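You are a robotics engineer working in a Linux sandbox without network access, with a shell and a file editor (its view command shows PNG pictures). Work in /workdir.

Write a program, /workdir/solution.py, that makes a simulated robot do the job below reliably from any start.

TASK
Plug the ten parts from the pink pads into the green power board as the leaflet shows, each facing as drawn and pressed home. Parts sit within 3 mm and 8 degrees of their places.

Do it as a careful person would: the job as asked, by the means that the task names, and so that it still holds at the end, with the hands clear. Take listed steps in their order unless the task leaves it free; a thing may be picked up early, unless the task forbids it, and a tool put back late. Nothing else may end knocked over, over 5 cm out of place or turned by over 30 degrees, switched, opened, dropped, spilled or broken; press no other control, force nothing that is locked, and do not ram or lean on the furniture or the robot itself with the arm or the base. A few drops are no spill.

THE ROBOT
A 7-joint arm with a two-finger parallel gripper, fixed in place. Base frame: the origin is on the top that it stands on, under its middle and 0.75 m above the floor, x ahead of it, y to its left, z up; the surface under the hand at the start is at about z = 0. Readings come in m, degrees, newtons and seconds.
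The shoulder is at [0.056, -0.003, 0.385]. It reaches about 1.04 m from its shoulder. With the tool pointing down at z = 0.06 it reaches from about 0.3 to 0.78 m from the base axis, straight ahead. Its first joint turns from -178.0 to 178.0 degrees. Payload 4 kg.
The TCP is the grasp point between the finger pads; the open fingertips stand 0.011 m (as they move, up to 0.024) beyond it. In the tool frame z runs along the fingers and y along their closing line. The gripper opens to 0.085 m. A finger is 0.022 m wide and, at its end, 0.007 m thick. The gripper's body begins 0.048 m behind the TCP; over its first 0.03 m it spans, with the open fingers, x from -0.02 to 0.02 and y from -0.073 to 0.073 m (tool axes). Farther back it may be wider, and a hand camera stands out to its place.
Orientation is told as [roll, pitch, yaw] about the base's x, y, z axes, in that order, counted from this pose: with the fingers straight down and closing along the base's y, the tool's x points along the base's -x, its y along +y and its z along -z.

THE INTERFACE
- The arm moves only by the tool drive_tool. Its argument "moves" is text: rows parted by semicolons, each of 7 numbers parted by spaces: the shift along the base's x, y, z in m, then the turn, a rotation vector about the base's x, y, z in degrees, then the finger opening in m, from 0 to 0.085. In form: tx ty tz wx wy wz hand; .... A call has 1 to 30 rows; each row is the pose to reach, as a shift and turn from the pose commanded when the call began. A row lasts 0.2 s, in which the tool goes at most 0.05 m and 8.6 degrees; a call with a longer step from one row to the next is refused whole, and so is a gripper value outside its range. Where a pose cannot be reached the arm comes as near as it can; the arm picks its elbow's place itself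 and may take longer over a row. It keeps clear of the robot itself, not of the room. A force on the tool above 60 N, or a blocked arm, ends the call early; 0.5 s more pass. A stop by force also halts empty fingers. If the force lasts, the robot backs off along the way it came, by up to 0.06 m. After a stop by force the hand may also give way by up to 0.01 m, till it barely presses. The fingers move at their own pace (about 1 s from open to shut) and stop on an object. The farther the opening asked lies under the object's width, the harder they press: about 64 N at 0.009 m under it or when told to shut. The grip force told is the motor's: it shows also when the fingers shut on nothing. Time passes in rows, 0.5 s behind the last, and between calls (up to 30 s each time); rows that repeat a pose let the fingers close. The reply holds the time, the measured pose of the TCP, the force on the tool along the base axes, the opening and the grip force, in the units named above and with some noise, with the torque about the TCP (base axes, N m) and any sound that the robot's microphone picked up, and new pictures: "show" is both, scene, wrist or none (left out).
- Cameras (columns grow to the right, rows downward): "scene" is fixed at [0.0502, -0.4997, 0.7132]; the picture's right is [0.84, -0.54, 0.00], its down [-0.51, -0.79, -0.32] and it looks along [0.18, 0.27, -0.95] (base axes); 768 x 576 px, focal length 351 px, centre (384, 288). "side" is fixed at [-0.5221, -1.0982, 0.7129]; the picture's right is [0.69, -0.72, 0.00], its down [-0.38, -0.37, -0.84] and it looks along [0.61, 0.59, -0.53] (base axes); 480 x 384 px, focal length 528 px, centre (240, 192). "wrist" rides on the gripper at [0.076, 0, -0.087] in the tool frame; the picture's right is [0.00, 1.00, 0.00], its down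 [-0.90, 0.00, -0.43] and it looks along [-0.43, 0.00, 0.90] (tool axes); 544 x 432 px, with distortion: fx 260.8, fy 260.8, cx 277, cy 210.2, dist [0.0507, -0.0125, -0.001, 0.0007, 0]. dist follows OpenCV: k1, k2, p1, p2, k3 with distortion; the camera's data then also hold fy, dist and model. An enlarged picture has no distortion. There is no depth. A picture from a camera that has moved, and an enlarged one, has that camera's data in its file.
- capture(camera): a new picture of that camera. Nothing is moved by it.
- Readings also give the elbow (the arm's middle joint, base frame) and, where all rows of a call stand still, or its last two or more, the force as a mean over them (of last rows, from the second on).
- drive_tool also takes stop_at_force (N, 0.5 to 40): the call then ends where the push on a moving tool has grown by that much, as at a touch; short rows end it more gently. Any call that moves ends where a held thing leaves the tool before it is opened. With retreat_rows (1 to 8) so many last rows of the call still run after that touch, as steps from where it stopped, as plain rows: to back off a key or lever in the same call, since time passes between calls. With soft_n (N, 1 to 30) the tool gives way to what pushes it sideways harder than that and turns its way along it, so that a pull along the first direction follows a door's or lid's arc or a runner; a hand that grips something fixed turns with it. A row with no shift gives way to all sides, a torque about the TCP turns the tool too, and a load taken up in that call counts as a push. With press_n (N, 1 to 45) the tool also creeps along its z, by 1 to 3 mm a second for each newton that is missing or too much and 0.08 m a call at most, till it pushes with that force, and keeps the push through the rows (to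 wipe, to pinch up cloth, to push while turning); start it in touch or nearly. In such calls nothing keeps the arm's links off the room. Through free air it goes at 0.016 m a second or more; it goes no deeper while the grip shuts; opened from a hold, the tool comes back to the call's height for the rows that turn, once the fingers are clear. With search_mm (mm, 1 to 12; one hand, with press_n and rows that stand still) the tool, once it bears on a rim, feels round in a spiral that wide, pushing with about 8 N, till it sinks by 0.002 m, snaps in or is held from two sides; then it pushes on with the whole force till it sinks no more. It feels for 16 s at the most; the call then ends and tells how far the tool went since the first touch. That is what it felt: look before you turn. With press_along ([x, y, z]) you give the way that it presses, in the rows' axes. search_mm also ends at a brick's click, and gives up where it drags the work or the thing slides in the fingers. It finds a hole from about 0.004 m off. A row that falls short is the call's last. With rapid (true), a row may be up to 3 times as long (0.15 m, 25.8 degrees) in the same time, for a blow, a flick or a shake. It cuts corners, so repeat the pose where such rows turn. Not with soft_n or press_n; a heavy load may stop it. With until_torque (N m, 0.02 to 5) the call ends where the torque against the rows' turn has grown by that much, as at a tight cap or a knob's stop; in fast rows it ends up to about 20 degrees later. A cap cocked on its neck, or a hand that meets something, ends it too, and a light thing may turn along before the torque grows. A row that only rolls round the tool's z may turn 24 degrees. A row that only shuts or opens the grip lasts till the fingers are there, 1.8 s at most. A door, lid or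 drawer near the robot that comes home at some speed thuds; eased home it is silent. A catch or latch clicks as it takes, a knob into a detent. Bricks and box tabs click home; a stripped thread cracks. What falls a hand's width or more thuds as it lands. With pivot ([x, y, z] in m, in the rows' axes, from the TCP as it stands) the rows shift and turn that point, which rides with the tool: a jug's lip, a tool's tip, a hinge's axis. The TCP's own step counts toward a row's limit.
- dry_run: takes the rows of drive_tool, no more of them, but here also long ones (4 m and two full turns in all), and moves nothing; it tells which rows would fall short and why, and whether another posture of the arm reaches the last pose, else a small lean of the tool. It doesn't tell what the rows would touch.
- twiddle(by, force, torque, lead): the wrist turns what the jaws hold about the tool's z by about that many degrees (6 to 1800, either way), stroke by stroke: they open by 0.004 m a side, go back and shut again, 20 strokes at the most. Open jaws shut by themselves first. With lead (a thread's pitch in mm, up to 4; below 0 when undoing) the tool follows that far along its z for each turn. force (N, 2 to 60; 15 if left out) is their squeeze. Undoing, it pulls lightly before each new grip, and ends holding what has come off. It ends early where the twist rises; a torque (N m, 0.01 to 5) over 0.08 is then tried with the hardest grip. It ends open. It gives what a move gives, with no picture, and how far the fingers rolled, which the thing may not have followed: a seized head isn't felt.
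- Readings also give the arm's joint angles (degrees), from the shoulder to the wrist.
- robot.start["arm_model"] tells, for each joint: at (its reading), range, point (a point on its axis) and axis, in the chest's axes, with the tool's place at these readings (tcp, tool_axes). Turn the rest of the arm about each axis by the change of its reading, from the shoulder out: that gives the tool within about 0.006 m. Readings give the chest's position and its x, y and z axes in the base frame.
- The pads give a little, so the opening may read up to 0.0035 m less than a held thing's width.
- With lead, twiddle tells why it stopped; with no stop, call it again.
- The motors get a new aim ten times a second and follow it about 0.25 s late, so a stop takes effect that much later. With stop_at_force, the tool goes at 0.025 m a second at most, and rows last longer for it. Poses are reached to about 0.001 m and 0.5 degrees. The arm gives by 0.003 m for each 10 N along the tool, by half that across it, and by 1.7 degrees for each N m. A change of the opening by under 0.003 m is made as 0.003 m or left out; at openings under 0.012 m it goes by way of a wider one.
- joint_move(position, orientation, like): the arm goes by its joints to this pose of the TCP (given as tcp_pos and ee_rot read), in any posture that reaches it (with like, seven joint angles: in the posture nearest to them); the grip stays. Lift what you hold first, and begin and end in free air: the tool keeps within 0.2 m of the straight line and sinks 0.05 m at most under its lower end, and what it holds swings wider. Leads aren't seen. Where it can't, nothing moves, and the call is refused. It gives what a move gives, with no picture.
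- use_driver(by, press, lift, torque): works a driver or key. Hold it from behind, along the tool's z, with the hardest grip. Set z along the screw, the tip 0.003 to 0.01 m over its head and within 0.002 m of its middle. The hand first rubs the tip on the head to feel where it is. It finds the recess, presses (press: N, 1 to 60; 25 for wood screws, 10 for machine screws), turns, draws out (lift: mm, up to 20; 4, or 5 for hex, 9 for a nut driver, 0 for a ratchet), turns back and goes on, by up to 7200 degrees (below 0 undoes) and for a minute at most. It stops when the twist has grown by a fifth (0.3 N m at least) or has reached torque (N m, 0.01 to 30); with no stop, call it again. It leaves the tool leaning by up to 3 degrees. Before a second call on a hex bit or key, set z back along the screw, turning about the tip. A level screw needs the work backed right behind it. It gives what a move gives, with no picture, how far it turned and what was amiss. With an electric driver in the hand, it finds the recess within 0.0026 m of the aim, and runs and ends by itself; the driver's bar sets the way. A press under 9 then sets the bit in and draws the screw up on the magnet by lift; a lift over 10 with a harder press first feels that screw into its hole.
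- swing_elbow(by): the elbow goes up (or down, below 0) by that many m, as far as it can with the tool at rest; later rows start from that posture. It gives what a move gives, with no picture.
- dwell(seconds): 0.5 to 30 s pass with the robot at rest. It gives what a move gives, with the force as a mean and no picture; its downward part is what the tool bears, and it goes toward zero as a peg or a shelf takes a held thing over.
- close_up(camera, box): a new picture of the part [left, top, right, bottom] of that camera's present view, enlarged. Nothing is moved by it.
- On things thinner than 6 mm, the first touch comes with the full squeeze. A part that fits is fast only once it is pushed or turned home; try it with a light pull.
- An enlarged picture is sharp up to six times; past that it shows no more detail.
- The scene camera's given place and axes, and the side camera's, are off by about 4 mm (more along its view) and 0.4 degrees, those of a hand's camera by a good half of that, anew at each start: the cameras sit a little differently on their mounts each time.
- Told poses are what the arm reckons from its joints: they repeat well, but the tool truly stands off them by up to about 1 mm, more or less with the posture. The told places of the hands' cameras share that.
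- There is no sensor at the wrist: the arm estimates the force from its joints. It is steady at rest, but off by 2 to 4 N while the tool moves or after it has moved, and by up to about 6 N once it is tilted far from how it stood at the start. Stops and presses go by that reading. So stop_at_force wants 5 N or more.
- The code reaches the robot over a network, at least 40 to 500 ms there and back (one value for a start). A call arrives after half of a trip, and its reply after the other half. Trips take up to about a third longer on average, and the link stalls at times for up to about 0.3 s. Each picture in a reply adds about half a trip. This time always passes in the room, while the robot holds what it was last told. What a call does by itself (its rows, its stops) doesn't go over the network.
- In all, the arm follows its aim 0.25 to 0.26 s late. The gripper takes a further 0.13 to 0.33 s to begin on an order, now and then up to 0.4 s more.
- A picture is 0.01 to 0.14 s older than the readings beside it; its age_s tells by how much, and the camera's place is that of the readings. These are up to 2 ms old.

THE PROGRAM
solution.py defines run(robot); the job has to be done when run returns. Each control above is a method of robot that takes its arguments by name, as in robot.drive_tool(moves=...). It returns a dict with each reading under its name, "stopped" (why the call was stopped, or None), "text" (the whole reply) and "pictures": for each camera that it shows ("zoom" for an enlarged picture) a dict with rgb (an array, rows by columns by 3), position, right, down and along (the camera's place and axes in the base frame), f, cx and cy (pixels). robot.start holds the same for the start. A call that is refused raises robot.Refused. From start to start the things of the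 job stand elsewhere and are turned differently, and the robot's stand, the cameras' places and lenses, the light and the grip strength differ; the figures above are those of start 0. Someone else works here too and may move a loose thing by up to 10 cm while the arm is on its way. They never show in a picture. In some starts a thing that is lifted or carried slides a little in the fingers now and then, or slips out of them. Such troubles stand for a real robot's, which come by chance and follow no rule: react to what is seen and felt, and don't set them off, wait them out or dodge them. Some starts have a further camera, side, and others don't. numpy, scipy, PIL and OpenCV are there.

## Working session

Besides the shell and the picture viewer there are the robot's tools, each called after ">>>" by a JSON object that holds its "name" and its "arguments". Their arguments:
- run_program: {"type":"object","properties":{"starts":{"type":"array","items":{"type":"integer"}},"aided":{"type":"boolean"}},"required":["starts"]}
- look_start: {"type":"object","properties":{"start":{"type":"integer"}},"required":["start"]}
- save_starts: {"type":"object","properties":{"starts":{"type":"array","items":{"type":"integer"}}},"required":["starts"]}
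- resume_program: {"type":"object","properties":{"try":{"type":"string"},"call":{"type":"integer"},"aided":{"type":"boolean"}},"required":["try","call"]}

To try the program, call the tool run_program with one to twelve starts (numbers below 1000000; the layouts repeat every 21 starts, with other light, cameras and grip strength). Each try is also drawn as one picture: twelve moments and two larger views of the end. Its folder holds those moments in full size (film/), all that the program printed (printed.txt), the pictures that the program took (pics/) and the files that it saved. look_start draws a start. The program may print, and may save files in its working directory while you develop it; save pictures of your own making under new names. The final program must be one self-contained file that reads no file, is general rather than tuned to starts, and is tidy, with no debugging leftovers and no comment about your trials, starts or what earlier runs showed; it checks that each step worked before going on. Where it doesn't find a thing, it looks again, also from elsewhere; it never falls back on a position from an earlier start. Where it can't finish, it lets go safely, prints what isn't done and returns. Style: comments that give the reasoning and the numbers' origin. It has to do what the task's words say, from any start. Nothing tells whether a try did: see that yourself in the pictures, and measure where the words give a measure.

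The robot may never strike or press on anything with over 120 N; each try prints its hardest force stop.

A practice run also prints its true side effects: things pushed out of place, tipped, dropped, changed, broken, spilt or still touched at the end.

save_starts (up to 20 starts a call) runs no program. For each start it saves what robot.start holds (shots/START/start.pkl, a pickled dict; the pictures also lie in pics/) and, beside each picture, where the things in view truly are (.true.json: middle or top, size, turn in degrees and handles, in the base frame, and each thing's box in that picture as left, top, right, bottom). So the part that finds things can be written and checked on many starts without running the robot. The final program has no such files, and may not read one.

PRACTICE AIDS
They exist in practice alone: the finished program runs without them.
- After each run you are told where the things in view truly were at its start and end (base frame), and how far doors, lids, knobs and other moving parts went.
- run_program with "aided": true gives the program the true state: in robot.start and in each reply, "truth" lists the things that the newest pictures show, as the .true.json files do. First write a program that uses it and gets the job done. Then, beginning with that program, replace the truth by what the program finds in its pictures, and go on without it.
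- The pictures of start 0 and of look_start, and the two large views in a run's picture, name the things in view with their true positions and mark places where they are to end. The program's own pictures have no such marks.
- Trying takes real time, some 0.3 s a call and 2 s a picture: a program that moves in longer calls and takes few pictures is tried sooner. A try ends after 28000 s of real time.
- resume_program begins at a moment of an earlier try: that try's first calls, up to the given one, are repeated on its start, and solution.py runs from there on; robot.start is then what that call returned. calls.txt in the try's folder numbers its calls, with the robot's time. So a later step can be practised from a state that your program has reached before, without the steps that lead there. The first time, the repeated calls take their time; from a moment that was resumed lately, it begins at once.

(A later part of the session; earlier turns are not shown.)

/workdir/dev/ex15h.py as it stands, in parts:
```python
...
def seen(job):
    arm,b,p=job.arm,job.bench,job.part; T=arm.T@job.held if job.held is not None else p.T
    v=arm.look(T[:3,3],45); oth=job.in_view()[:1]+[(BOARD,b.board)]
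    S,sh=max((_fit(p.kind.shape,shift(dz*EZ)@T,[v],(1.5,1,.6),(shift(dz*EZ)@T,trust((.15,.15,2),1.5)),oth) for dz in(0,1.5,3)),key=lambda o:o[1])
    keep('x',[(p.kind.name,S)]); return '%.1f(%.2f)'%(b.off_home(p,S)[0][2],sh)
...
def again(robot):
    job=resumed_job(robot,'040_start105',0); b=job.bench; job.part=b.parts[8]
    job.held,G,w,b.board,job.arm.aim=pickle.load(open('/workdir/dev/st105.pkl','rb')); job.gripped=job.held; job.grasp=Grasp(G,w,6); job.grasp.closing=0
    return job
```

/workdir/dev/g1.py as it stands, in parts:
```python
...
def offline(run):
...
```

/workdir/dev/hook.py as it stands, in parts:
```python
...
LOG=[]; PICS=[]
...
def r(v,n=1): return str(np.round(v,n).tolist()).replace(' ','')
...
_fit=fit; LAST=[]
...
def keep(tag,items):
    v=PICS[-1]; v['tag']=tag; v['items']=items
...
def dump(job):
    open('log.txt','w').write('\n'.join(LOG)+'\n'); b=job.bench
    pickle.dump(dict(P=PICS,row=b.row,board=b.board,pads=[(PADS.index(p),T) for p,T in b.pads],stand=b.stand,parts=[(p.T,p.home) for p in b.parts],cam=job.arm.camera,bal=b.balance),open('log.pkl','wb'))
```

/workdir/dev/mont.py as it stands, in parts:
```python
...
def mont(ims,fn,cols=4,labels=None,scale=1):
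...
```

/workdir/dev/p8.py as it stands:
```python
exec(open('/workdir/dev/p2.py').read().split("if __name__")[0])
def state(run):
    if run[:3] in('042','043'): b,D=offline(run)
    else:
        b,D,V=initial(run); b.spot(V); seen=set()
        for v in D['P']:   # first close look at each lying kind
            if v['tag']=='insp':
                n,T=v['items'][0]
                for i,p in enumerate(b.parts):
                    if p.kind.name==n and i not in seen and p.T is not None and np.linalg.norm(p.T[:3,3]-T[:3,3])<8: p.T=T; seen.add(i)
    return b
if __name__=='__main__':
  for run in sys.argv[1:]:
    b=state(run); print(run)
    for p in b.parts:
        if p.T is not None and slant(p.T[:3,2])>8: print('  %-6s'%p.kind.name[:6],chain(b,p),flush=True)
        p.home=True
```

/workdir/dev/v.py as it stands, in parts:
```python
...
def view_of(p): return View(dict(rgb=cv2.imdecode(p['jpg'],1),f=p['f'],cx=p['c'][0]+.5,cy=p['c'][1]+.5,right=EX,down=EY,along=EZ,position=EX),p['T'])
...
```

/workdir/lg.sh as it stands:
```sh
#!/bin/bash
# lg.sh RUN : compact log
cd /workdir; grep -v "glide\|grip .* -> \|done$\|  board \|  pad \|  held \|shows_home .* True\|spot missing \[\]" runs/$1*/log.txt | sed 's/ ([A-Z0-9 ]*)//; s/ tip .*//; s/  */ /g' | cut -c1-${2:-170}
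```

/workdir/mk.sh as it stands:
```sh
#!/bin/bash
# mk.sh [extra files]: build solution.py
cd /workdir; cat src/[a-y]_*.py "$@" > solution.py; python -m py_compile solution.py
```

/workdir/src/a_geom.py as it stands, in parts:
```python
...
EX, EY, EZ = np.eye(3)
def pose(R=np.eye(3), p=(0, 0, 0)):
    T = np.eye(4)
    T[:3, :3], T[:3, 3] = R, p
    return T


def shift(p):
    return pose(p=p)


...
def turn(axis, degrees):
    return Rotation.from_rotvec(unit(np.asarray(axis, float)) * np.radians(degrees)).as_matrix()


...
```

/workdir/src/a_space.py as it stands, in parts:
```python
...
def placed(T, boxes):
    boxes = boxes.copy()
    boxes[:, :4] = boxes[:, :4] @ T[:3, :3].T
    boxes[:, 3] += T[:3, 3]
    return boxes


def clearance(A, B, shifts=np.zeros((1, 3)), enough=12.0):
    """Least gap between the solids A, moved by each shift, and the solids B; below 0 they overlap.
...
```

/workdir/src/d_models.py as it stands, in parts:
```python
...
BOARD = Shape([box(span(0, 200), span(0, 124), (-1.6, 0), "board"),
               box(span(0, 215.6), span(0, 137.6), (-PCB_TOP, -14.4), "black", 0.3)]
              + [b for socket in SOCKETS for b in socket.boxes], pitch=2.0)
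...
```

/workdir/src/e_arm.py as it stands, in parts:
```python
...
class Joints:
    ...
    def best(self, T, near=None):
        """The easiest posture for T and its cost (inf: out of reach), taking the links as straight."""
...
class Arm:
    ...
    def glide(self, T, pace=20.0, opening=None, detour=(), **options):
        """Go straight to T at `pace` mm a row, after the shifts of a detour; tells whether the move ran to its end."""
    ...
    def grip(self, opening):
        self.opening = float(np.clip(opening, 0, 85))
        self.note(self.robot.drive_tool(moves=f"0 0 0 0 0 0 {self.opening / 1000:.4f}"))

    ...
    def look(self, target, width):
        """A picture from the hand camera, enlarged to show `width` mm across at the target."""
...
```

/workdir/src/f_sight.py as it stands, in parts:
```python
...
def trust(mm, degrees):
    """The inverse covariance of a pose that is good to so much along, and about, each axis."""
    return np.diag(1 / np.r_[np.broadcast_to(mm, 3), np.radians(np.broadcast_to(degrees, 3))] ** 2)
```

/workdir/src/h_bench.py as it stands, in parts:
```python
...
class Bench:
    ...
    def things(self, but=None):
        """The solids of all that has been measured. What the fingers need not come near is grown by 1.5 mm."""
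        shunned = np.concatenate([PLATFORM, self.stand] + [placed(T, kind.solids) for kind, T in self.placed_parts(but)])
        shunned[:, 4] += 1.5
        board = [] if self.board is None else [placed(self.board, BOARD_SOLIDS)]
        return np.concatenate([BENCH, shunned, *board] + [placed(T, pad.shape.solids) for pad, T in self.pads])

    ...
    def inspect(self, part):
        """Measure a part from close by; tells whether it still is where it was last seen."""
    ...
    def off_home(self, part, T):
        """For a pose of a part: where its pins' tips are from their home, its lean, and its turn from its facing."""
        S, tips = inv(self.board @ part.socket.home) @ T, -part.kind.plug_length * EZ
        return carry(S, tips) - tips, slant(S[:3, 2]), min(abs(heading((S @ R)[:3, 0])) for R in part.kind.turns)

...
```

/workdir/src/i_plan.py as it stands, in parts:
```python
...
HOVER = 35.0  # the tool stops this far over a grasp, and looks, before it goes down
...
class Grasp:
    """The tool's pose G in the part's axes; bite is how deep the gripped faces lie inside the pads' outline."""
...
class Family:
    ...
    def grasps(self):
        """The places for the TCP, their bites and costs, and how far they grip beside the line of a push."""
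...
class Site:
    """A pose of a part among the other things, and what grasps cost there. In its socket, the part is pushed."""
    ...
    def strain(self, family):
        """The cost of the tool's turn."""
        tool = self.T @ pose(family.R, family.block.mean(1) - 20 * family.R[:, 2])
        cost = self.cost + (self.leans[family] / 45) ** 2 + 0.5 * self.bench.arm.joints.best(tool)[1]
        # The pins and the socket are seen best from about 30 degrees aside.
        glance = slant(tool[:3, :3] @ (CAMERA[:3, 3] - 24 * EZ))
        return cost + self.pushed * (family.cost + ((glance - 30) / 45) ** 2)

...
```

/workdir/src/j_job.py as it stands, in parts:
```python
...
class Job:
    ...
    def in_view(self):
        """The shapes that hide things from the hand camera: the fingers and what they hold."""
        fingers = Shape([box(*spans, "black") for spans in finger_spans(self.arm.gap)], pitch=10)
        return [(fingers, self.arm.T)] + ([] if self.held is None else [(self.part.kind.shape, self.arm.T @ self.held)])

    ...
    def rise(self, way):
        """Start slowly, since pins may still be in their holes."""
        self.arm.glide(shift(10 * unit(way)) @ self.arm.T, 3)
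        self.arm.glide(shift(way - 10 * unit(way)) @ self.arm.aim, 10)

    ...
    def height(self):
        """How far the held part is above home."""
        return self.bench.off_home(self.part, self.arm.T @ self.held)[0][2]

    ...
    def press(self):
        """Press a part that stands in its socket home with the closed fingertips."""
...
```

```bash
cd /workdir && cat > dev/p9.py <<'E'
exec(open('/workdir/dev/p8.py').read().rsplit("if __name__",1)[0])
def why(b,p):
    st=Site(b,p,p.T); best=[]
    for f in st.leans:
        if not len(f.grasps[0]): continue
        there,shifts=placed(p.T@pose(f.R),Grasp(None,f.width,0).solids),f.grasps[0]@p.T[:3,:3].T
        g=np.minimum(clearance(there,st.things,shifts,3),clearance(there[12:],b.clutter,shifts,3)); i=g.argmax()
        G=np.array([[clearance(a[None],t[None],shifts[i:i+1],3)[0] for t in st.things] for a in there]); a,t=np.unravel_index(G.argmin(),G.shape)
        best.append((f.axis,g[i],st.leans[f],st.strain(f),f.grasps[1][i],a,*st.things[t,3]))
    for ax in (0,1,2):
        for x in sorted([x for x in best if x[0]==ax],key=lambda x:-x[1])[:4]: print(np.array(x))
ims=[]
for run in sys.argv[1:]:
    b=state(run); p=b.parts[7]
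    for q in b.parts[:7]: q.home=True
    print(run,p.T[:3,3]); why(b,p); D=offline(run)[1]
    v=[v for v in D['P'] if v['tag']=='insp' and v['items'][0][0]=='blue fuse'][0]; ims.append(view_of(v).rgb)
mont(ims,'pics/m1.png',2,scale=.6)
E
python dev/p9.py 039_start112 042_start215
```

```text
039_start112 [ 614.2  -425.4     1.79]
[   0.     -2.36    8.76    0.05    1.8     6.    702.18 -656.85    1.53]
[   0.     -2.43   18.76     inf    1.82    6.    702.18 -656.85    1.53]
[   0.     -2.43   18.76     inf    1.82    9.    702.18 -656.85    1.53]
[   0.     -2.51   13.76     inf    1.8     9.    702.18 -656.85    1.53]
[  2.    -0.86  10.7    0.06   1.8    0.     0.     0.   -25.  ]
[  2.    -1.05  15.48   0.12   1.8    0.     0.     0.   -25.  ]
[  2.    -1.15  20.36   0.2    1.87   3.     0.     0.   -25.  ]
[  2.    -1.15  20.36   0.2    1.87   0.     0.     0.   -25.  ]
042_start215 [  61.59 -699.22    7.79]
[   0.      1.67   32.21     inf    1.81    3.     52.64 -626.2     3.  ]
[   0.      1.61   27.21     inf    1.89    3.     52.64 -626.2     3.  ]
[   0.      1.46   47.21     inf    1.89    0.     52.64 -626.2     3.  ]
[   0.      1.32   37.21     inf    2.08    3.     52.64 -626.2     3.  ]
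[   2.     -0.47    5.89    0.1     1.8     3.     52.64 -626.2     3.  ]
[   2.     -0.65   10.56    0.1     1.8     3.     52.64 -626.2     3.  ]
[   2.     -0.83   15.44    0.13    1.81    3.     52.64 -626.2     3.  ]
[   2.     -0.94   20.38    0.21    1.87    3.     52.64 -626.2     3.  ]
```

View /workdir/pics/m1.png

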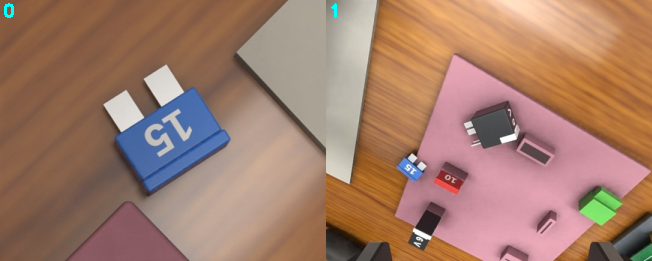

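```bash
cd /workdir && sed -i 's/for x in sorted(\[x for x in best if x\[0\]==ax\],key=lambda x:-x\[1\])\[:4\]/for x in sorted([x for x in best if x[0]==ax==0 and x[3]<99],key=lambda x:-x[1])[:8]/' dev/p9.py && python dev/p9.py 042_start215; ./lg.sh 039_start123 | grep -n "blue\|plug" | head -30 | cut -c1-140
```

```text
042_start215 [  61.59 -699.22    7.79]
[   0.     -7.16   62.79    1.95    1.82   13.     14.34 -958.61  131.92]
[   0.     -7.91   57.79    1.65    7.18    4.     48.67 -667.92   28.65]
[   0.     -8.2    52.79    1.38    8.53   13.     14.34 -958.61  131.92]
[   0.     -9.11   47.79    1.13    2.1    13.     14.34 -958.61  131.92]
[   0.     -9.76   42.79    0.9     2.1    13.     14.34 -958.61  131.92]
[   0.     -9.83   12.79    0.08    4.03   18.     14.34 -958.61  131.92]
[   0.    -10.41   42.79    0.9     2.1    13.     14.34 -958.61  131.92]
[   0.    -10.48   37.79    0.71    2.1    13.     14.34 -958.61  131.92]
25:[400] inspect blue fuse True 0.85/0.87 [4.8,-671.0,8.4]
28:[432] inspect blue fuse True 0.80/0.87 [5.0,-670.9,8.0]
31:[464] inspect blue fuse True 0.79/0.87 [5.1,-670.9,8.0]
34:[494] inspect blue fuse True 0.77/0.87 [4.9,-670.8,8.3]
37:[524] inspect blue fuse True 0.79/0.87 [5.0,-670.9,8.0]
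40:[554] inspect blue fuse True 0.78/0.87 [4.9,-670.8,8.1]
43:[586] inspect blue fuse True 0.74/0.87 [5.0,-670.7,8.2]
46:[618] inspect blue fuse True 0.79/0.87 [5.0,-670.6,7.9]
52:[690] inspect terminal plug True 0.88/0.81 [7.7,-710.6,12.6]
53:[691] PLAN terminal plug at [7.7,-710.6,12.6] tilt90 dir w20.8 bite6.3 ax0 lean 55/35 camdn
54:[728] PUSH terminal plug (-0.1,-0.1)7.3@2 6.3@6 5.9@11 4.6@13 3.9@17 (0.2,0.0)0.4@15 SNAP
56:[752] inspect blue fuse True 0.79/0.87 [4.9,-671.1,8.0]
57:[753] PLAN blue fuse at [4.9,-671.1,8.0] tilt87 TWO>86 w19.1 bite3.3 ax0 lean 3/4 camdn
58:[783] inspect blue fuse True 0.72/0.84 [6.8,-593.2,7.7]
59:[784] PLAN blue fuse at [6.8,-593.2,7.7] tilt86 dir w19.1 bite2.4 ax0 lean 61/25 camdn
60:[823] PUSH blue fuse (0.0,-0.2)6.6@1 5.8@5 5.4@10 5.1@15 4.8@20 4.1@25 2.7@27 2.2@32 1.3@36 0.3@39 0.3@45 -0.4@49 no 49
61:[838] inspect blue fuse False -0.25/0.46 [-46.2,-416.0,31.5]
63:[864] spot missing ['blue fuse']
64:[869] spot missing ['blue fuse']
65:[875] spot missing ['blue fuse']
66:[880] spot missing ['blue fuse']
67:[885] spot missing ['blue fuse']
68:[889] spot missing ['blue fuse']
69:[893] spot missing ['blue fuse']
70:[899] spot missing ['blue fuse']
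71:[908] inspect blue fuse False 0.05/0.23 [226.2,-458.1,16.1]
72:[908] spot missing ['blue fuse']
73:[913] spot missing ['blue fuse']
74:[918] spot missing ['blue fuse']
77:[955] spot missing ['blue fuse']
```

```bash
cd /workdir
grep -h "PUSH" runs/03[089]*/log.txt | sed 's/ ([A-Z0-9 ]*)//; s/^\[[0-9]*\] *PUSH//' | grep "fuse\| no " | cut -c1-190; cat runs/041_start105/printed.txt runs/040_start105/printed.txt | cut -c1-120
```

```text
 display (0.7,0.0)6.2@4 5.7@9 5.6@15 5.6@21 no 0
 display (0.5,-0.3)6.1@4 5.7@9 5.1@13 4.9@19 4.6@24 no 0
 display (0.4,0.5)5.9@3 4.9@7 4.5@12 4.5@18 4.2@23 no 0
 radio (-0.1,-0.0)5.2@1 2.7@1 0.3@1 -2.2@1 -5.0@-0 no -0
 radio (-0.0,0.0)5.0@1 2.6@1 0.3@1 -2.1@1 -4.4@2 no 2
 radio (-0.2,-0.3)5.3@2 2.0@-0 -0.3@-0 -2.7@-0 -4.6@1 no 1
 radio (-0.1,0.0)4.8@0 2.5@1 -0.2@-0 -2.3@1 -5.0@-0 no -0
 radio (0.7,-0.2)5.4@2 2.3@0 0.4@1 -2.5@0 -4.3@2 no 2
 radio (-1.2,0.3)4.8@1 1.9@-1 -0.1@0 -2.1@1 -4.7@1 no 1
 radio (-0.7,-1.0)4.7@0 2.4@0 0.4@1 -2.5@0 -4.6@1 no 1
 radio (-0.1,1.4)4.6@-0 2.8@1 0.2@1 -2.4@0 -4.4@1 no 1
 blue fuse (-0.3,-0.2)6.3@3 5.6@7 4.7@11 4.5@16 4.6@22 2.6@23 (0.3,0.1)-0.5@21 SNAP
 red fuse (0.8,-0.1)6.3@3 5.7@8 5.4@13 5.4@19 5.4@25 no 0
 red fuse (0.5,-0.2)6.6@4 5.7@8 5.2@12 5.1@18 5.1@24 no 0
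 red fuse (0.6,0.8)6.4@3 5.5@7 5.0@12 5.0@18 5.0@24 no 0
 red fuse (0.1,-0.3)6.4@3 5.9@8 5.1@12 5.0@18 4.9@23 no 0
 red fuse (-0.9,0.1)7.0@5 6.2@9 5.7@13 5.3@18 5.1@24 3.9@27 3.4@32 3.4@38 (0.9,-0.1)-0.7@33 SNAP
 terminal plug (0.3,0.1)6.5@2 6.5@8 6.5@14 6.4@20 6.4@26 no 0
 blue fuse (0.2,0.4)6.6@2 5.5@5 5.2@10 5.1@15 5.2@21 4.7@26 2.9@27 (0.8,0.7)-0.7@25 SNAP
 red fuse (0.3,-0.0)6.4@1 5.7@5 5.1@10 4.9@15 4.7@21 4.3@26 4.0@31 (0.1,-0.2)-0.9@25 SNAP
 driver (0.3,0.4)5.9@1 5.0@5 4.0@8 3.1@12 2.1@15 1.5@19 1.0@24 0.6@28 -0.4@32 -0.9@36 -1.2@41 -1.5@46 -1.9@51 no 51
 red fuse (0.4,0.1)6.7@2 5.7@6 5.4@11 5.4@17 5.4@23 4.4@26 4.5@32 2.7@34 2.6@40 (0.4,-0.2)-1.6@35 SNAP
 driver (0.8,-0.1)-0.5@10 -0.6@16 -0.7@21 -0.8@27 -0.8@33 -0.9@39 -0.9@45 -1.0@51 no 51
 display (0.4,0.0)6.5@3 5.6@6 5.3@12 5.2@17 5.2@23 no 23
 display (0.2,0.2)6.9@4 6.0@8 5.6@13 5.5@18 no 18
 blue fuse (0.8,0.4)6.8@2 6.3@7 5.7@11 5.6@17 5.5@23 5.3@28 5.1@33 no 33
 blue fuse (0.1,0.1)6.9@2 5.8@5 5.3@10 5.4@16 5.2@22 5.0@27 4.9@33 no 33
 blue fuse (0.2,0.5)6.8@2 5.9@6 5.1@10 4.9@15 4.8@21 4.7@26 4.5@32 2.0@32 2.0@37 1.5@42 1.3@48 1.3@54 no 54
 blue fuse (6.3,0.8)5.1@12 4.3@16 3.5@20 3.4@26 3.0@31 2.4@35 1.7@39 1.5@45 0.7@49 no 49
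 blue fuse (4.7,-0.3)3.1@7 2.6@12 2.4@18 2.1@23 1.5@27 1.3@33 0.5@37 0.3@42 -0.2@47 -0.4@52 no 52
 red fuse (0.1,0.1)7.0@3 5.9@6 5.2@10 5.2@16 5.0@22 4.8@27 4.8@33 no 33
 red fuse (-0.0,0.0)6.6@2 5.8@6 5.1@10 4.9@15 4.9@21 4.9@27 3.9@31 3.9@37 3.8@43 2.9@46 1.0@47 -4.0@41 no 41
 red fuse (-0.2,0.1)-4.5@-0 no -0
 red fuse (-0.3,0.1)7.1@3 6.0@6 5.4@11 5.0@16 5.0@22 4.7@27 2.5@27 (0.4,0.4)-0.7@25 SNAP
 driver (-0.0,0.2)8.6@8 no 8
 driver (0.3,-0.5)6.6@3 6.6@9 6.5@15 6.4@20 no 20
 blue fuse (0.3,-0.2)7.0@3 6.0@6 5.5@11 5.2@16 4.9@21 4.7@26 3.0@28 2.5@33 1.6@37 0.6@40 0.1@45 -0.5@49 no 49
 blue fuse (-1.9,-1.8)6.2@8 5.8@13 5.5@18 4.7@22 4.5@28 4.4@34 4.2@39 4.0@45 3.5@49 no 49
 blue fuse (-1.7,-2.3)6.2@9 5.7@14 5.4@19 4.8@24 4.8@30 4.6@35 4.3@41 4.0@46 3.3@50 no 50
 blue fuse (0.2,-0.5)6.1@1 3.6@0 1.4@1 -0.7@2 -3.8@-0 no -0
 blue fuse (-0.1,0.0)5.9@-0 3.7@0 1.1@-0 -1.3@-0 -1.6@5 -2.5@9 -2.5@15 -2.5@21 -2.5@27 -2.5@33 -2.5@39 -2.5@45 -2.9@50 no 50
 blue fuse (-0.8,0.1)5.8@-0 3.6@0 0.9@-1 -1.0@1 -2.4@3 -2.4@9 -2.4@15 -2.4@21 -2.4@27 -2.4@33 -2.4@39 -2.6@45 -2.7@50 no 50
 blue fuse (0.3,0.2)5.9@-0 3.4@-0 1.3@0 -1.2@0 -1.7@5 -1.7@11 -1.7@17 -1.7@23 -1.7@29 -1.7@35 -1.6@41 -1.7@47 -1.8@53 no 53
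 blue fuse (-0.3,-1.0)6.4@1 3.6@0 0.8@-1 -1.2@0 -1.2@6 -1.3@12 -1.3@18 -1.3@24 -1.3@30 -1.0@37 -1.0@43 -1.1@48 no 48
 blue fuse (-0.5,0.5)5.8@-0 3.5@-0 1.5@1 -0.7@1 -2.5@3 -2.6@9 -2.6@15 -2.7@21 -2.7@27 -2.7@33 -2.7@39 -2.5@45 -2.8@50 no 50
 blue fuse (-1.7,0.3)5.7@-0 3.5@0 0.8@-1 -1.6@-1 -1.5@6 -3.1@8 no 8
 blue fuse (1.0,0.0)5.8@-0 3.2@-1 0.7@-1 -1.2@0 -3.6@0 no 0
 blue fuse (0.4,0.2)6.9@2 6.2@6 5.7@11 5.4@16 5.1@21 4.6@26 2.8@27 2.1@32 1.5@36 0.5@40 0.1@45 -0.2@50 no 50
 blue fuse (0.1,0.1)7.1@3 6.6@8 5.8@11 5.5@17 5.1@22 4.0@25 3.9@30 2.7@33 (0.2,-1.9)-1.4@29 SNAP
 red fuse (-0.3,0.3)6.3@1 5.5@5 4.3@8 4.1@14 3.9@19 3.6@24 1.7@26 1.6@31 (-0.6,-0.1)-1.4@30 SNAP
 red fuse (-0.2,-0.1)6.4@1 5.8@6 5.0@10 4.6@15 4.1@20 3.9@25 2.3@27 2.3@33 (-0.1,0.5)-1.1@31 SNAP
 blue fuse (0.0,-0.2)6.6@1 5.8@5 5.4@10 5.1@15 4.8@20 4.1@25 2.7@27 2.2@32 1.3@36 0.3@39 0.3@45 -0.4@49 no 49
[2.5,-0.5,0.3] tool z [-0.17,0.01,-0.99]
h5.9 lag6N F[0.0,1.6,4.4] aim[-0.1,0.6] xy[-0.2,-0.1] 
h5.7 lag11N F[0.5,0.5,6.1] aim[-0.1,1.0] xy[-0.2,0.0] 
h5.1 lag16N F[0.7,1.8,10.4] aim[0.0,1.1] xy[-0.1,0.0] 
h5.1 lag22N F[0.7,4.0,16.4] aim[0.2,1.4] xy[0.0,0.0] 
h5.1 lag28N F[0.1,3.8,19.7] aim[0.3,2.2] xy[0.0,0.1] 
h5.0 lag34N F[1.1,4.4,23.4] aim[0.3,3.0] xy[0.0,0.2] 
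h4.9 lag39N F[0.3,5.4,28.9] aim[0.6,3.9] xy[0.1,0.3] 
h2.0 lag38N F[-0.6,4.2,28.1] aim[0.6,4.9] xy[0.3,0.8] 
h2.0 lag44N F[0.4,4.5,33.1] aim[0.5,5.8] xy[0.2,0.8] 
h1.9 lag50N F[-0.2,4.8,36.5] aim[0.6,6.7] xy[0.3,0.9] 
h-1.6 lag47N F[-1.6,2.7,34.5] aim[0.5,7.6] xy[0.3,0.8] SNAP
-0.8(0.61)
over at 70
72 h8.3 lag-0N F[3.0,-0.0,-2.0] gap18.6 65N 8.3(0.68) 
75 h6.6 lag2N F[3.0,-1.0,1.0] gap18.6 65N 6.7(0.66) 
78 h6.2 lag7N F[3.0,0.0,4.0] gap18.6 65N 6.0(0.67) 
81 h5.4 lag11N F[4.0,1.0,7.0] gap18.6 65N 5.2(0.67) 
84 h5.1 lag16N F[3.0,1.0,10.0] gap18.6 65N 5.0(0.68) 
87 h5.1 lag22N F[3.0,3.0,17.0] gap18.6 65N 4.9(0.68) 
90 h5.1 lag28N F[4.0,6.0,21.0] gap18.6 65N 4.9(0.68) 
93 h5.0 lag34N F[3.0,6.0,25.0] gap18.6 65N 4.9(0.67) 
96 h5.0 lag28N F[4.0,6.0,22.0] gap18.6 65N 4.9(0.68) 
99 h5.0 lag22N F[4.0,5.0,17.0] gap18.6 65N 4.9(0.68) 
102 h5.0 lag16N F[4.0,3.0,12.0] gap18.6 65N 4.9(0.68) 
105 h5.0 lag10N F[3.0,2.0,8.0] gap18.6 65N 4.8(0.69) 
108 h5.5 lag5N F[2.0,-1.0,2.0] gap18.6 65N 5.5(0.67) 
111 h6.3 lag1N F[3.0,0.0,0.0] gap18.6 65N 6.1(0.66) 
```

```bash
cd /workdir && cat > dev/ex17.py <<'E'

def free(job,T):
    arm,b,p=job.arm,job.bench,job.part
    v=arm.look(T[:3,3],45); oth=job.in_view()[:1]+[(BOARD,b.board)]; H=b.board@p.socket.home
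    c=[H@shift((0,0,dz-6.5))@pose(turn(EX,a))@shift((0,0,6.5)) for dz in(0,2,4,6) for a in(-20,-10,0,10,20)]
    S,sh=max((_fit(p.kind.shape,S,[v],(1.5,1,.6),(S,trust((.5,.5,2),6)),oth) for S in c),key=lambda o:o[1])
    keep('x',[(p.kind.name,S)]); t,l,_=b.off_home(p,S); p.T=S; return 'free tips%s lean %.0f (%.2f)'%(r(t),l,sh)
def run(robot):
    job=again(robot); arm,b=job.arm,job.bench
    try:
        for k in range(14):
            arm.glide(shift(-2.4*EZ)@arm.aim,1.2)
            if job.height()<3.5 or arm.snapped: break
        print('h%.1f F%.0f'%(job.height(),arm.force[2]),seen(job),arm.snapped)
        while arm.T[2,3]-arm.aim[2,3]>1.5:
            arm.glide(shift(2.4*EZ)@arm.aim,1.2); print('h%.1f@%.0f'%(job.height(),arm.force[2]),end=' ')
        print(seen(job)); T=arm.T@job.held; job.held=None
        arm.grip(job.grasp.opening); print(free(job,T)); job.rise(HOVER*EZ); print(free(job,T))
        job.press(); print(LOG[-3:]); print(free(job,T))
    except Exception: print(traceback.format_exc()[-600:])
    dump(job)
E
./mk.sh dev/hook.py dev/res.py dev/ex15h.py dev/ex17.py
```

```text
(no output)
```

>>> {"name": "resume_program", "arguments": {"try": "040_start105", "call": 70}}

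```text
start 105: the program ran to its end; ended at 183 s after 48 calls; force stops 0; side effects: none; picture: runs/043_start105/film.png
truly, at the start (base frame, m): power board middle [0.026, -0.425, 0.016], turned -94.0 degrees; controller module middle [0.083, -0.174, 0.018], turned -93.0 degrees; display module middle [0.075, -0.248, 0.018], turned -3.0 degrees; driver module middle [0.029, -0.162, 0.022], turned -3.0 degrees; driver module middle [0.019, -0.245, 0.022], turned -93.0 degrees; radio module middle [-0.028, -0.201, 0.03], turned -93.0 degrees; relay middle [0.04, -0.597, 0.025], turned -4.0 degrees; relay middle [0.091, -0.685, 0.025], turned -4.0 degrees; red blade fuse middle [0.037, -0.681, 0.02], turned -94.0 degrees; blue blade fuse middle [0.125, -0.659, 0.008], turned 47.0 degrees; terminal plug middle [0.027, -0.63, 0.013], turned -9.0 degrees; relay pad middle [0.044, -0.64, 0.009], turned -94.0 degrees; lamp circuit board middle [0.225, -0.42, 0.011], turned -99.0 degrees; pliers middle [0.208, -0.583, 0.008], turned -73.0 degrees; solder reel middle [0.215, -0.325, 0.011], turned -90.0 degrees; module pad middle [0.029, -0.204, 0.011], turned -93.0 degrees
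truly, at the end (base frame, m): power board middle [0.026, -0.425, 0.016], turned -94.0 degrees; controller module middle [0.083, -0.174, 0.018], turned -93.0 degrees; display module middle [0.075, -0.248, 0.018], turned -3.0 degrees; driver module middle [0.029, -0.162, 0.022], turned -3.0 degrees; driver module middle [0.019, -0.245, 0.022], turned -93.0 degrees; radio module middle [-0.028, -0.201, 0.03], turned -93.0 degrees; relay middle [0.04, -0.598, 0.025], turned -4.0 degrees; relay middle [0.091, -0.686, 0.025], turned -4.0 degrees; red blade fuse middle [0.063, -0.506, 0.034], turned 86.0 degrees; blue blade fuse middle [0.125, -0.659, 0.008], turned 47.0 degrees; terminal plug middle [0.027, -0.631, 0.013], turned -9.0 degrees; relay pad middle [0.044, -0.64, 0.009], turned -94.0 degrees; pliers middle [0.208, -0.583, 0.008], turned -73.0 degrees; lamp circuit board middle [0.225, -0.42, 0.011], turned -99.0 degrees; pin header offcut middle [0.176, -0.361, 0.001], turned -110.0 degrees; pin header offcut middle [0.273, -0.481, 0.001], turned -60.0 degrees
h-2.1 F37 -0.5(0.61) True
h-2.2@33 h-2.2@27 h-2.2@23 h-2.2@19 h-2.2@13 h-2.2@9 h-2.1@3 h-2.2@-2 -0.5(0.61)
free tips[-0.1,0.7,-1.5] lean 15 (0.77)
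free tips[0.3,-1.9,2.5] lean 3 (0.72)
['[36]    glide z67.3 aim65.9 xy [0.2,-0.4] F [3.0,0.0,4.0] gap0.0 SNAP ', '[45]   PUSH red fuse (10 A) (0.4,0.5)-0.6@9 -0.7@15 -0.8@21 -0.9@27 -1.0@32 -1.0@38 -1.0@44 -1.1@50 no 50', '[47] press done']
free tips[-0.3,0.2,2.8] lean 22 (0.78)
```

```bash
cd /workdir && python - <<'E'
s=open('dev/ex17.py').read()
s=s.replace("if job.height()<3.5 or arm.snapped: break","if arm.force[2]>18: break")
s=s.replace("job.press(); print(LOG[-3:]); print(free(job,T))","b.inspect(job.part); print(b.off_home(job.part,job.part.T)); job.press(); print(LOG[-2]); free(job,T)")
s=s.replace("print(free(job,T)); job.rise(HOVER*EZ); print(free(job,T))","free(job,T); job.rise(HOVER*EZ); job.part.T=T")
open('dev/ex17.py','w').write(s)
E
./mk.sh dev/hook.py dev/res.py dev/ex15h.py dev/ex17.py
```

```text
(no output)
```

>>> {"name": "resume_program", "arguments": {"try": "040_start105", "call": 70}}

```text
start 105: the program ran to its end; ended at 158 s after 27 calls; force stops 0; side effects: none; picture: runs/044_start105/film.png
truly, at the start (base frame, m): power board middle [0.026, -0.425, 0.016], turned -94.0 degrees; controller module middle [0.083, -0.174, 0.018], turned -93.0 degrees; display module middle [0.075, -0.248, 0.018], turned -3.0 degrees; driver module middle [0.029, -0.162, 0.022], turned -3.0 degrees; driver module middle [0.019, -0.245, 0.022], turned -93.0 degrees; radio module middle [-0.028, -0.201, 0.03], turned -93.0 degrees; relay middle [0.04, -0.597, 0.025], turned -4.0 degrees; relay middle [0.091, -0.685, 0.025], turned -4.0 degrees; red blade fuse middle [0.037, -0.681, 0.02], turned -94.0 degrees; blue blade fuse middle [0.125, -0.659, 0.008], turned 47.0 degrees; terminal plug middle [0.027, -0.63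, 0.013], turned -9.0 degrees; relay pad middle [0.044, -0.64, 0.009], turned -94.0 degrees; lamp circuit board middle [0.225, -0.42, 0.011], turned -99.0 degrees; pliers middle [0.208, -0.583, 0.008], turned -73.0 degrees; solder reel middle [0.215, -0.325, 0.011], turned -90.0 degrees; module pad middle [0.029, -0.204, 0.011], turned -93.0 degrees
truly, at the end (base frame, m): power board middle [0.026, -0.425, 0.016], turned -94.0 degrees; controller module middle [0.083, -0.174, 0.018], turned -93.0 degrees; display module middle [0.075, -0.248, 0.018], turned -3.0 degrees; driver module middle [0.029, -0.162, 0.022], turned -3.0 degrees; driver module middle [0.019, -0.245, 0.022], turned -93.0 degrees; radio module middle [-0.028, -0.201, 0.03], turned -93.0 degrees; relay middle [0.04, -0.598, 0.025], turned -4.0 degrees; relay middle [0.091, -0.686, 0.025], turned -4.0 degrees; red blade fuse middle [0.04, -0.489, 0.024], turned -159.0 degrees; blue blade fuse middle [0.125, -0.659, 0.008], turned 47.0 degrees; terminal plug middle [0.027, -0.631, 0.013], turned -9.0 degrees; relay pad middle [0.044, -0.64, 0.009], turned -94.0 degrees; pliers middle [0.208, -0.583, 0.008], turned -73.0 degrees; lamp circuit board middle [0.225, -0.42, 0.011], turned -99.0 degrees; pin header offcut middle [0.176, -0.361, 0.001], turned -110.0 degrees; pin header offcut middle [0.273, -0.481, 0.001], turned -60.0 degrees
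h5.3 F21 5.3(0.67) False
h5.3@17 h5.3@11 h5.3@7 h5.3@3 h6.5@-0 6.3(0.67)
Traceback (most recent call last):
  File "solution.py", line 2090, in run
    b.inspect(job.part); print(b.off_home(job.part,job.part.T)); job.press(); print(LOG[-2]); free(job,T)
                               ~~~~~~~~~~^^^^^^^^^^^^^^^^^^^^^
  File "solution.py", line 1382, in off_home
    S, tips = inv(self.board @ part.socket.home) @ T, -part.kind.plug_length * EZ
              ~~~~~~~~~~~~~~~~~~~~~~~~~~~~~~~~~~~^~~
ValueError: matmul: Input operand 1 does not have enough dimensions (has 0, gufunc core with signature (n?,k),(k,m?)->(n?,m?) requires 1)
```

```bash
cd /workdir && ls && wc -l src/* && cat mk.sh && cat src/a_geom.py src/a_space.py
```

```text
__pycache__
dev
keep
lg.sh
mk.sh
pics
runs
shots
solution.py
src
start0
tab.py
    79 src/a_geom.py
    65 src/a_space.py
   229 src/b_shape.py
   162 src/d_models.py
   284 src/e_arm.py
   203 src/f_sight.py
    61 src/g_plane.py
   306 src/h_bench.py
   191 src/i_plan.py
   359 src/j_job.py
  1939 total
#!/bin/bash
# mk.sh [extra files]: build solution.py
cd /workdir; cat src/[a-y]_*.py "$@" > solution.py; python -m py_compile solution.py
import contextlib
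import functools
import itertools

import cv2
import numpy as np
from scipy.ndimage import gaussian_filter
from scipy.optimize import least_squares
from scipy.spatial import ConvexHull
from scipy.spatial.transform import Rotation

# ----------------------------------------------------------------------------
# Poses: 4 x 4 matrices, in mm
# ----------------------------------------------------------------------------

EX, EY, EZ = np.eye(3)


def pose(R=np.eye(3), p=(0, 0, 0)):
    T = np.eye(4)
    T[:3, :3], T[:3, 3] = R, p
    return T


def shift(p):
    return pose(p=p)


def unit(v):
    return v / np.maximum(np.linalg.norm(v, axis=-1, keepdims=True), 1e-9)


def turn(axis, degrees):
    return Rotation.from_rotvec(unit(np.asarray(axis, float)) * np.radians(degrees)).as_matrix()


def rotvec(R):
    return Rotation.from_matrix(R).as_rotvec()


def angle(R):
    return np.degrees(np.arccos(np.clip((np.trace(R[:3, :3]) - 1) / 2, -1, 1)))


def inv(T):
    return pose(T[:3, :3].T, -T[:3, :3].T @ T[:3, 3])


def carry(T, points):
    return np.asarray(points, float) @ T[:3, :3].T + T[:3, 3]


def nudged(T, step):
    """T shifted by step[:3] and turned about its own origin by step[3:] (radians, outer axes)."""
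    return pose(Rotation.from_rotvec(step[3:]).as_matrix() @ T[:3, :3], T[:3, 3] + step[:3])


def difference(T, T0):
    """The step that nudges T0 to T."""
    return np.r_[T[:3, 3] - T0[:3, 3], rotvec(T[:3, :3] @ T0[:3, :3].T)]


def heading(v):
    return np.degrees(np.arctan2(v[1], v[0]))


def slant(v):
    """Degrees between a direction and straight up."""
    return np.degrees(np.arccos(np.clip(unit(v)[2], -1, 1)))


def levelled(T, z):
    return pose(turn(EZ, heading(T[:3, 0])), (*T[:2, 3], z))


def squared_up(R):
    return Rotation.from_matrix(R).as_matrix()


# ----------------------------------------------------------------------------
# Solids: turned boxes, as arrays of (three axes, middle, half sizes), for clearances
# ----------------------------------------------------------------------------

def solids(*spans):
    spans = np.sort(np.array(spans, float).reshape(-1, 3, 2), axis=2)
    return np.concatenate([np.tile(np.eye(3), (len(spans), 1, 1)), spans.mean(2)[:, None],
                           np.ptp(spans, axis=2)[:, None] / 2], axis=1)


def placed(T, boxes):
    boxes = boxes.copy()
    boxes[:, :4] = boxes[:, :4] @ T[:3, :3].T
    boxes[:, 3] += T[:3, 3]
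    return boxes


def clearance(A, B, shifts=np.zeros((1, 3)), enough=12.0):
    """Least gap between the solids A, moved by each shift, and the solids B; below 0 they overlap.

    The gap is the widest along the 15 axes that can part two boxes, and is told up to `enough`.
    """
    middle = shifts.mean(0)
    apart = A[:, None, 3] + middle - B[None, :, 3]
    outside = np.maximum(np.abs(np.einsum("abk,bik->abi", apart, B[:, :3])) - B[:, 4], 0)
    radius = np.linalg.norm(A[:, 4], axis=1) + np.linalg.norm(shifts - middle, axis=1).max()
    i, j = np.nonzero(np.linalg.norm(outside, axis=2) < radius[:, None] + enough)
    a, b = A[i], B[j]
    crossed = unit(np.cross(a[:, :3, None], b[:, None, :3]).reshape(-1, 9, 3))
    axes = np.concatenate([a[:, :3], b[:, :3], crossed], axis=1)
    depth = sum((np.abs(axes @ c[:, :3].transpose(0, 2, 1)) * c[:, None, 4]).sum(2) for c in (a, b))
    depth[np.linalg.norm(axes, axis=2) < 0.5] = np.inf
    gaps = np.abs(axes @ (a[:, 3] - b[:, 3])[..., None] + axes @ shifts.T) - depth[..., None]
    return gaps.max(1).min(0, initial=enough)


def fingertip(gap):
    """How far the tips stand beyond the TCP: each finger swings on a link 57.5 mm long."""
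    return np.sqrt(57.5 ** 2 - (gap / 2 - 5.5) ** 2) - 33.3


def finger_spans(gap):
    tip, y = fingertip(gap), gap / 2
    return [spans for s in (1, -1) for spans in (
        ((-11, 11), (s * y, s * (y + 7.4)), (tip - 38, tip)),
        ((-8, 8), (s * (y + 7), s * (y + 14)), (tip - 44, tip - 6)),
        ((-15, 15), (s * (y + 1), s * (y + 34)), (tip - 56, tip - 43)))]


def hand(gap):
    """Fingers, links, body, cable box, camera, vision module and wrist, in the tool frame.

    The sizes are read off square-on pictures; all but the fingers have about 4 mm to spare.
    """
    tip, y = fingertip(gap), gap / 2
    return solids(*finger_spans(gap),
                  ((-23, 23), span(0, 2 * min(y + 49, 78)), (tip - 72, tip - 55)),
                  ((-24, 24), span(0, 132 + 0.3 * gap), (-104, tip - 70)),
                  ((-43, 43), (-46, 46), (-150, -99)),
                  ((-58, -28), (-24, 24), (-135, -81)),
                  ((60, 101), (-19, 19), (-130, -80)),
                  ((0, 88), (-54, 54), (-185, -128)),
                  ((-49, 49), (-49, 49), (-358, -150)))
```

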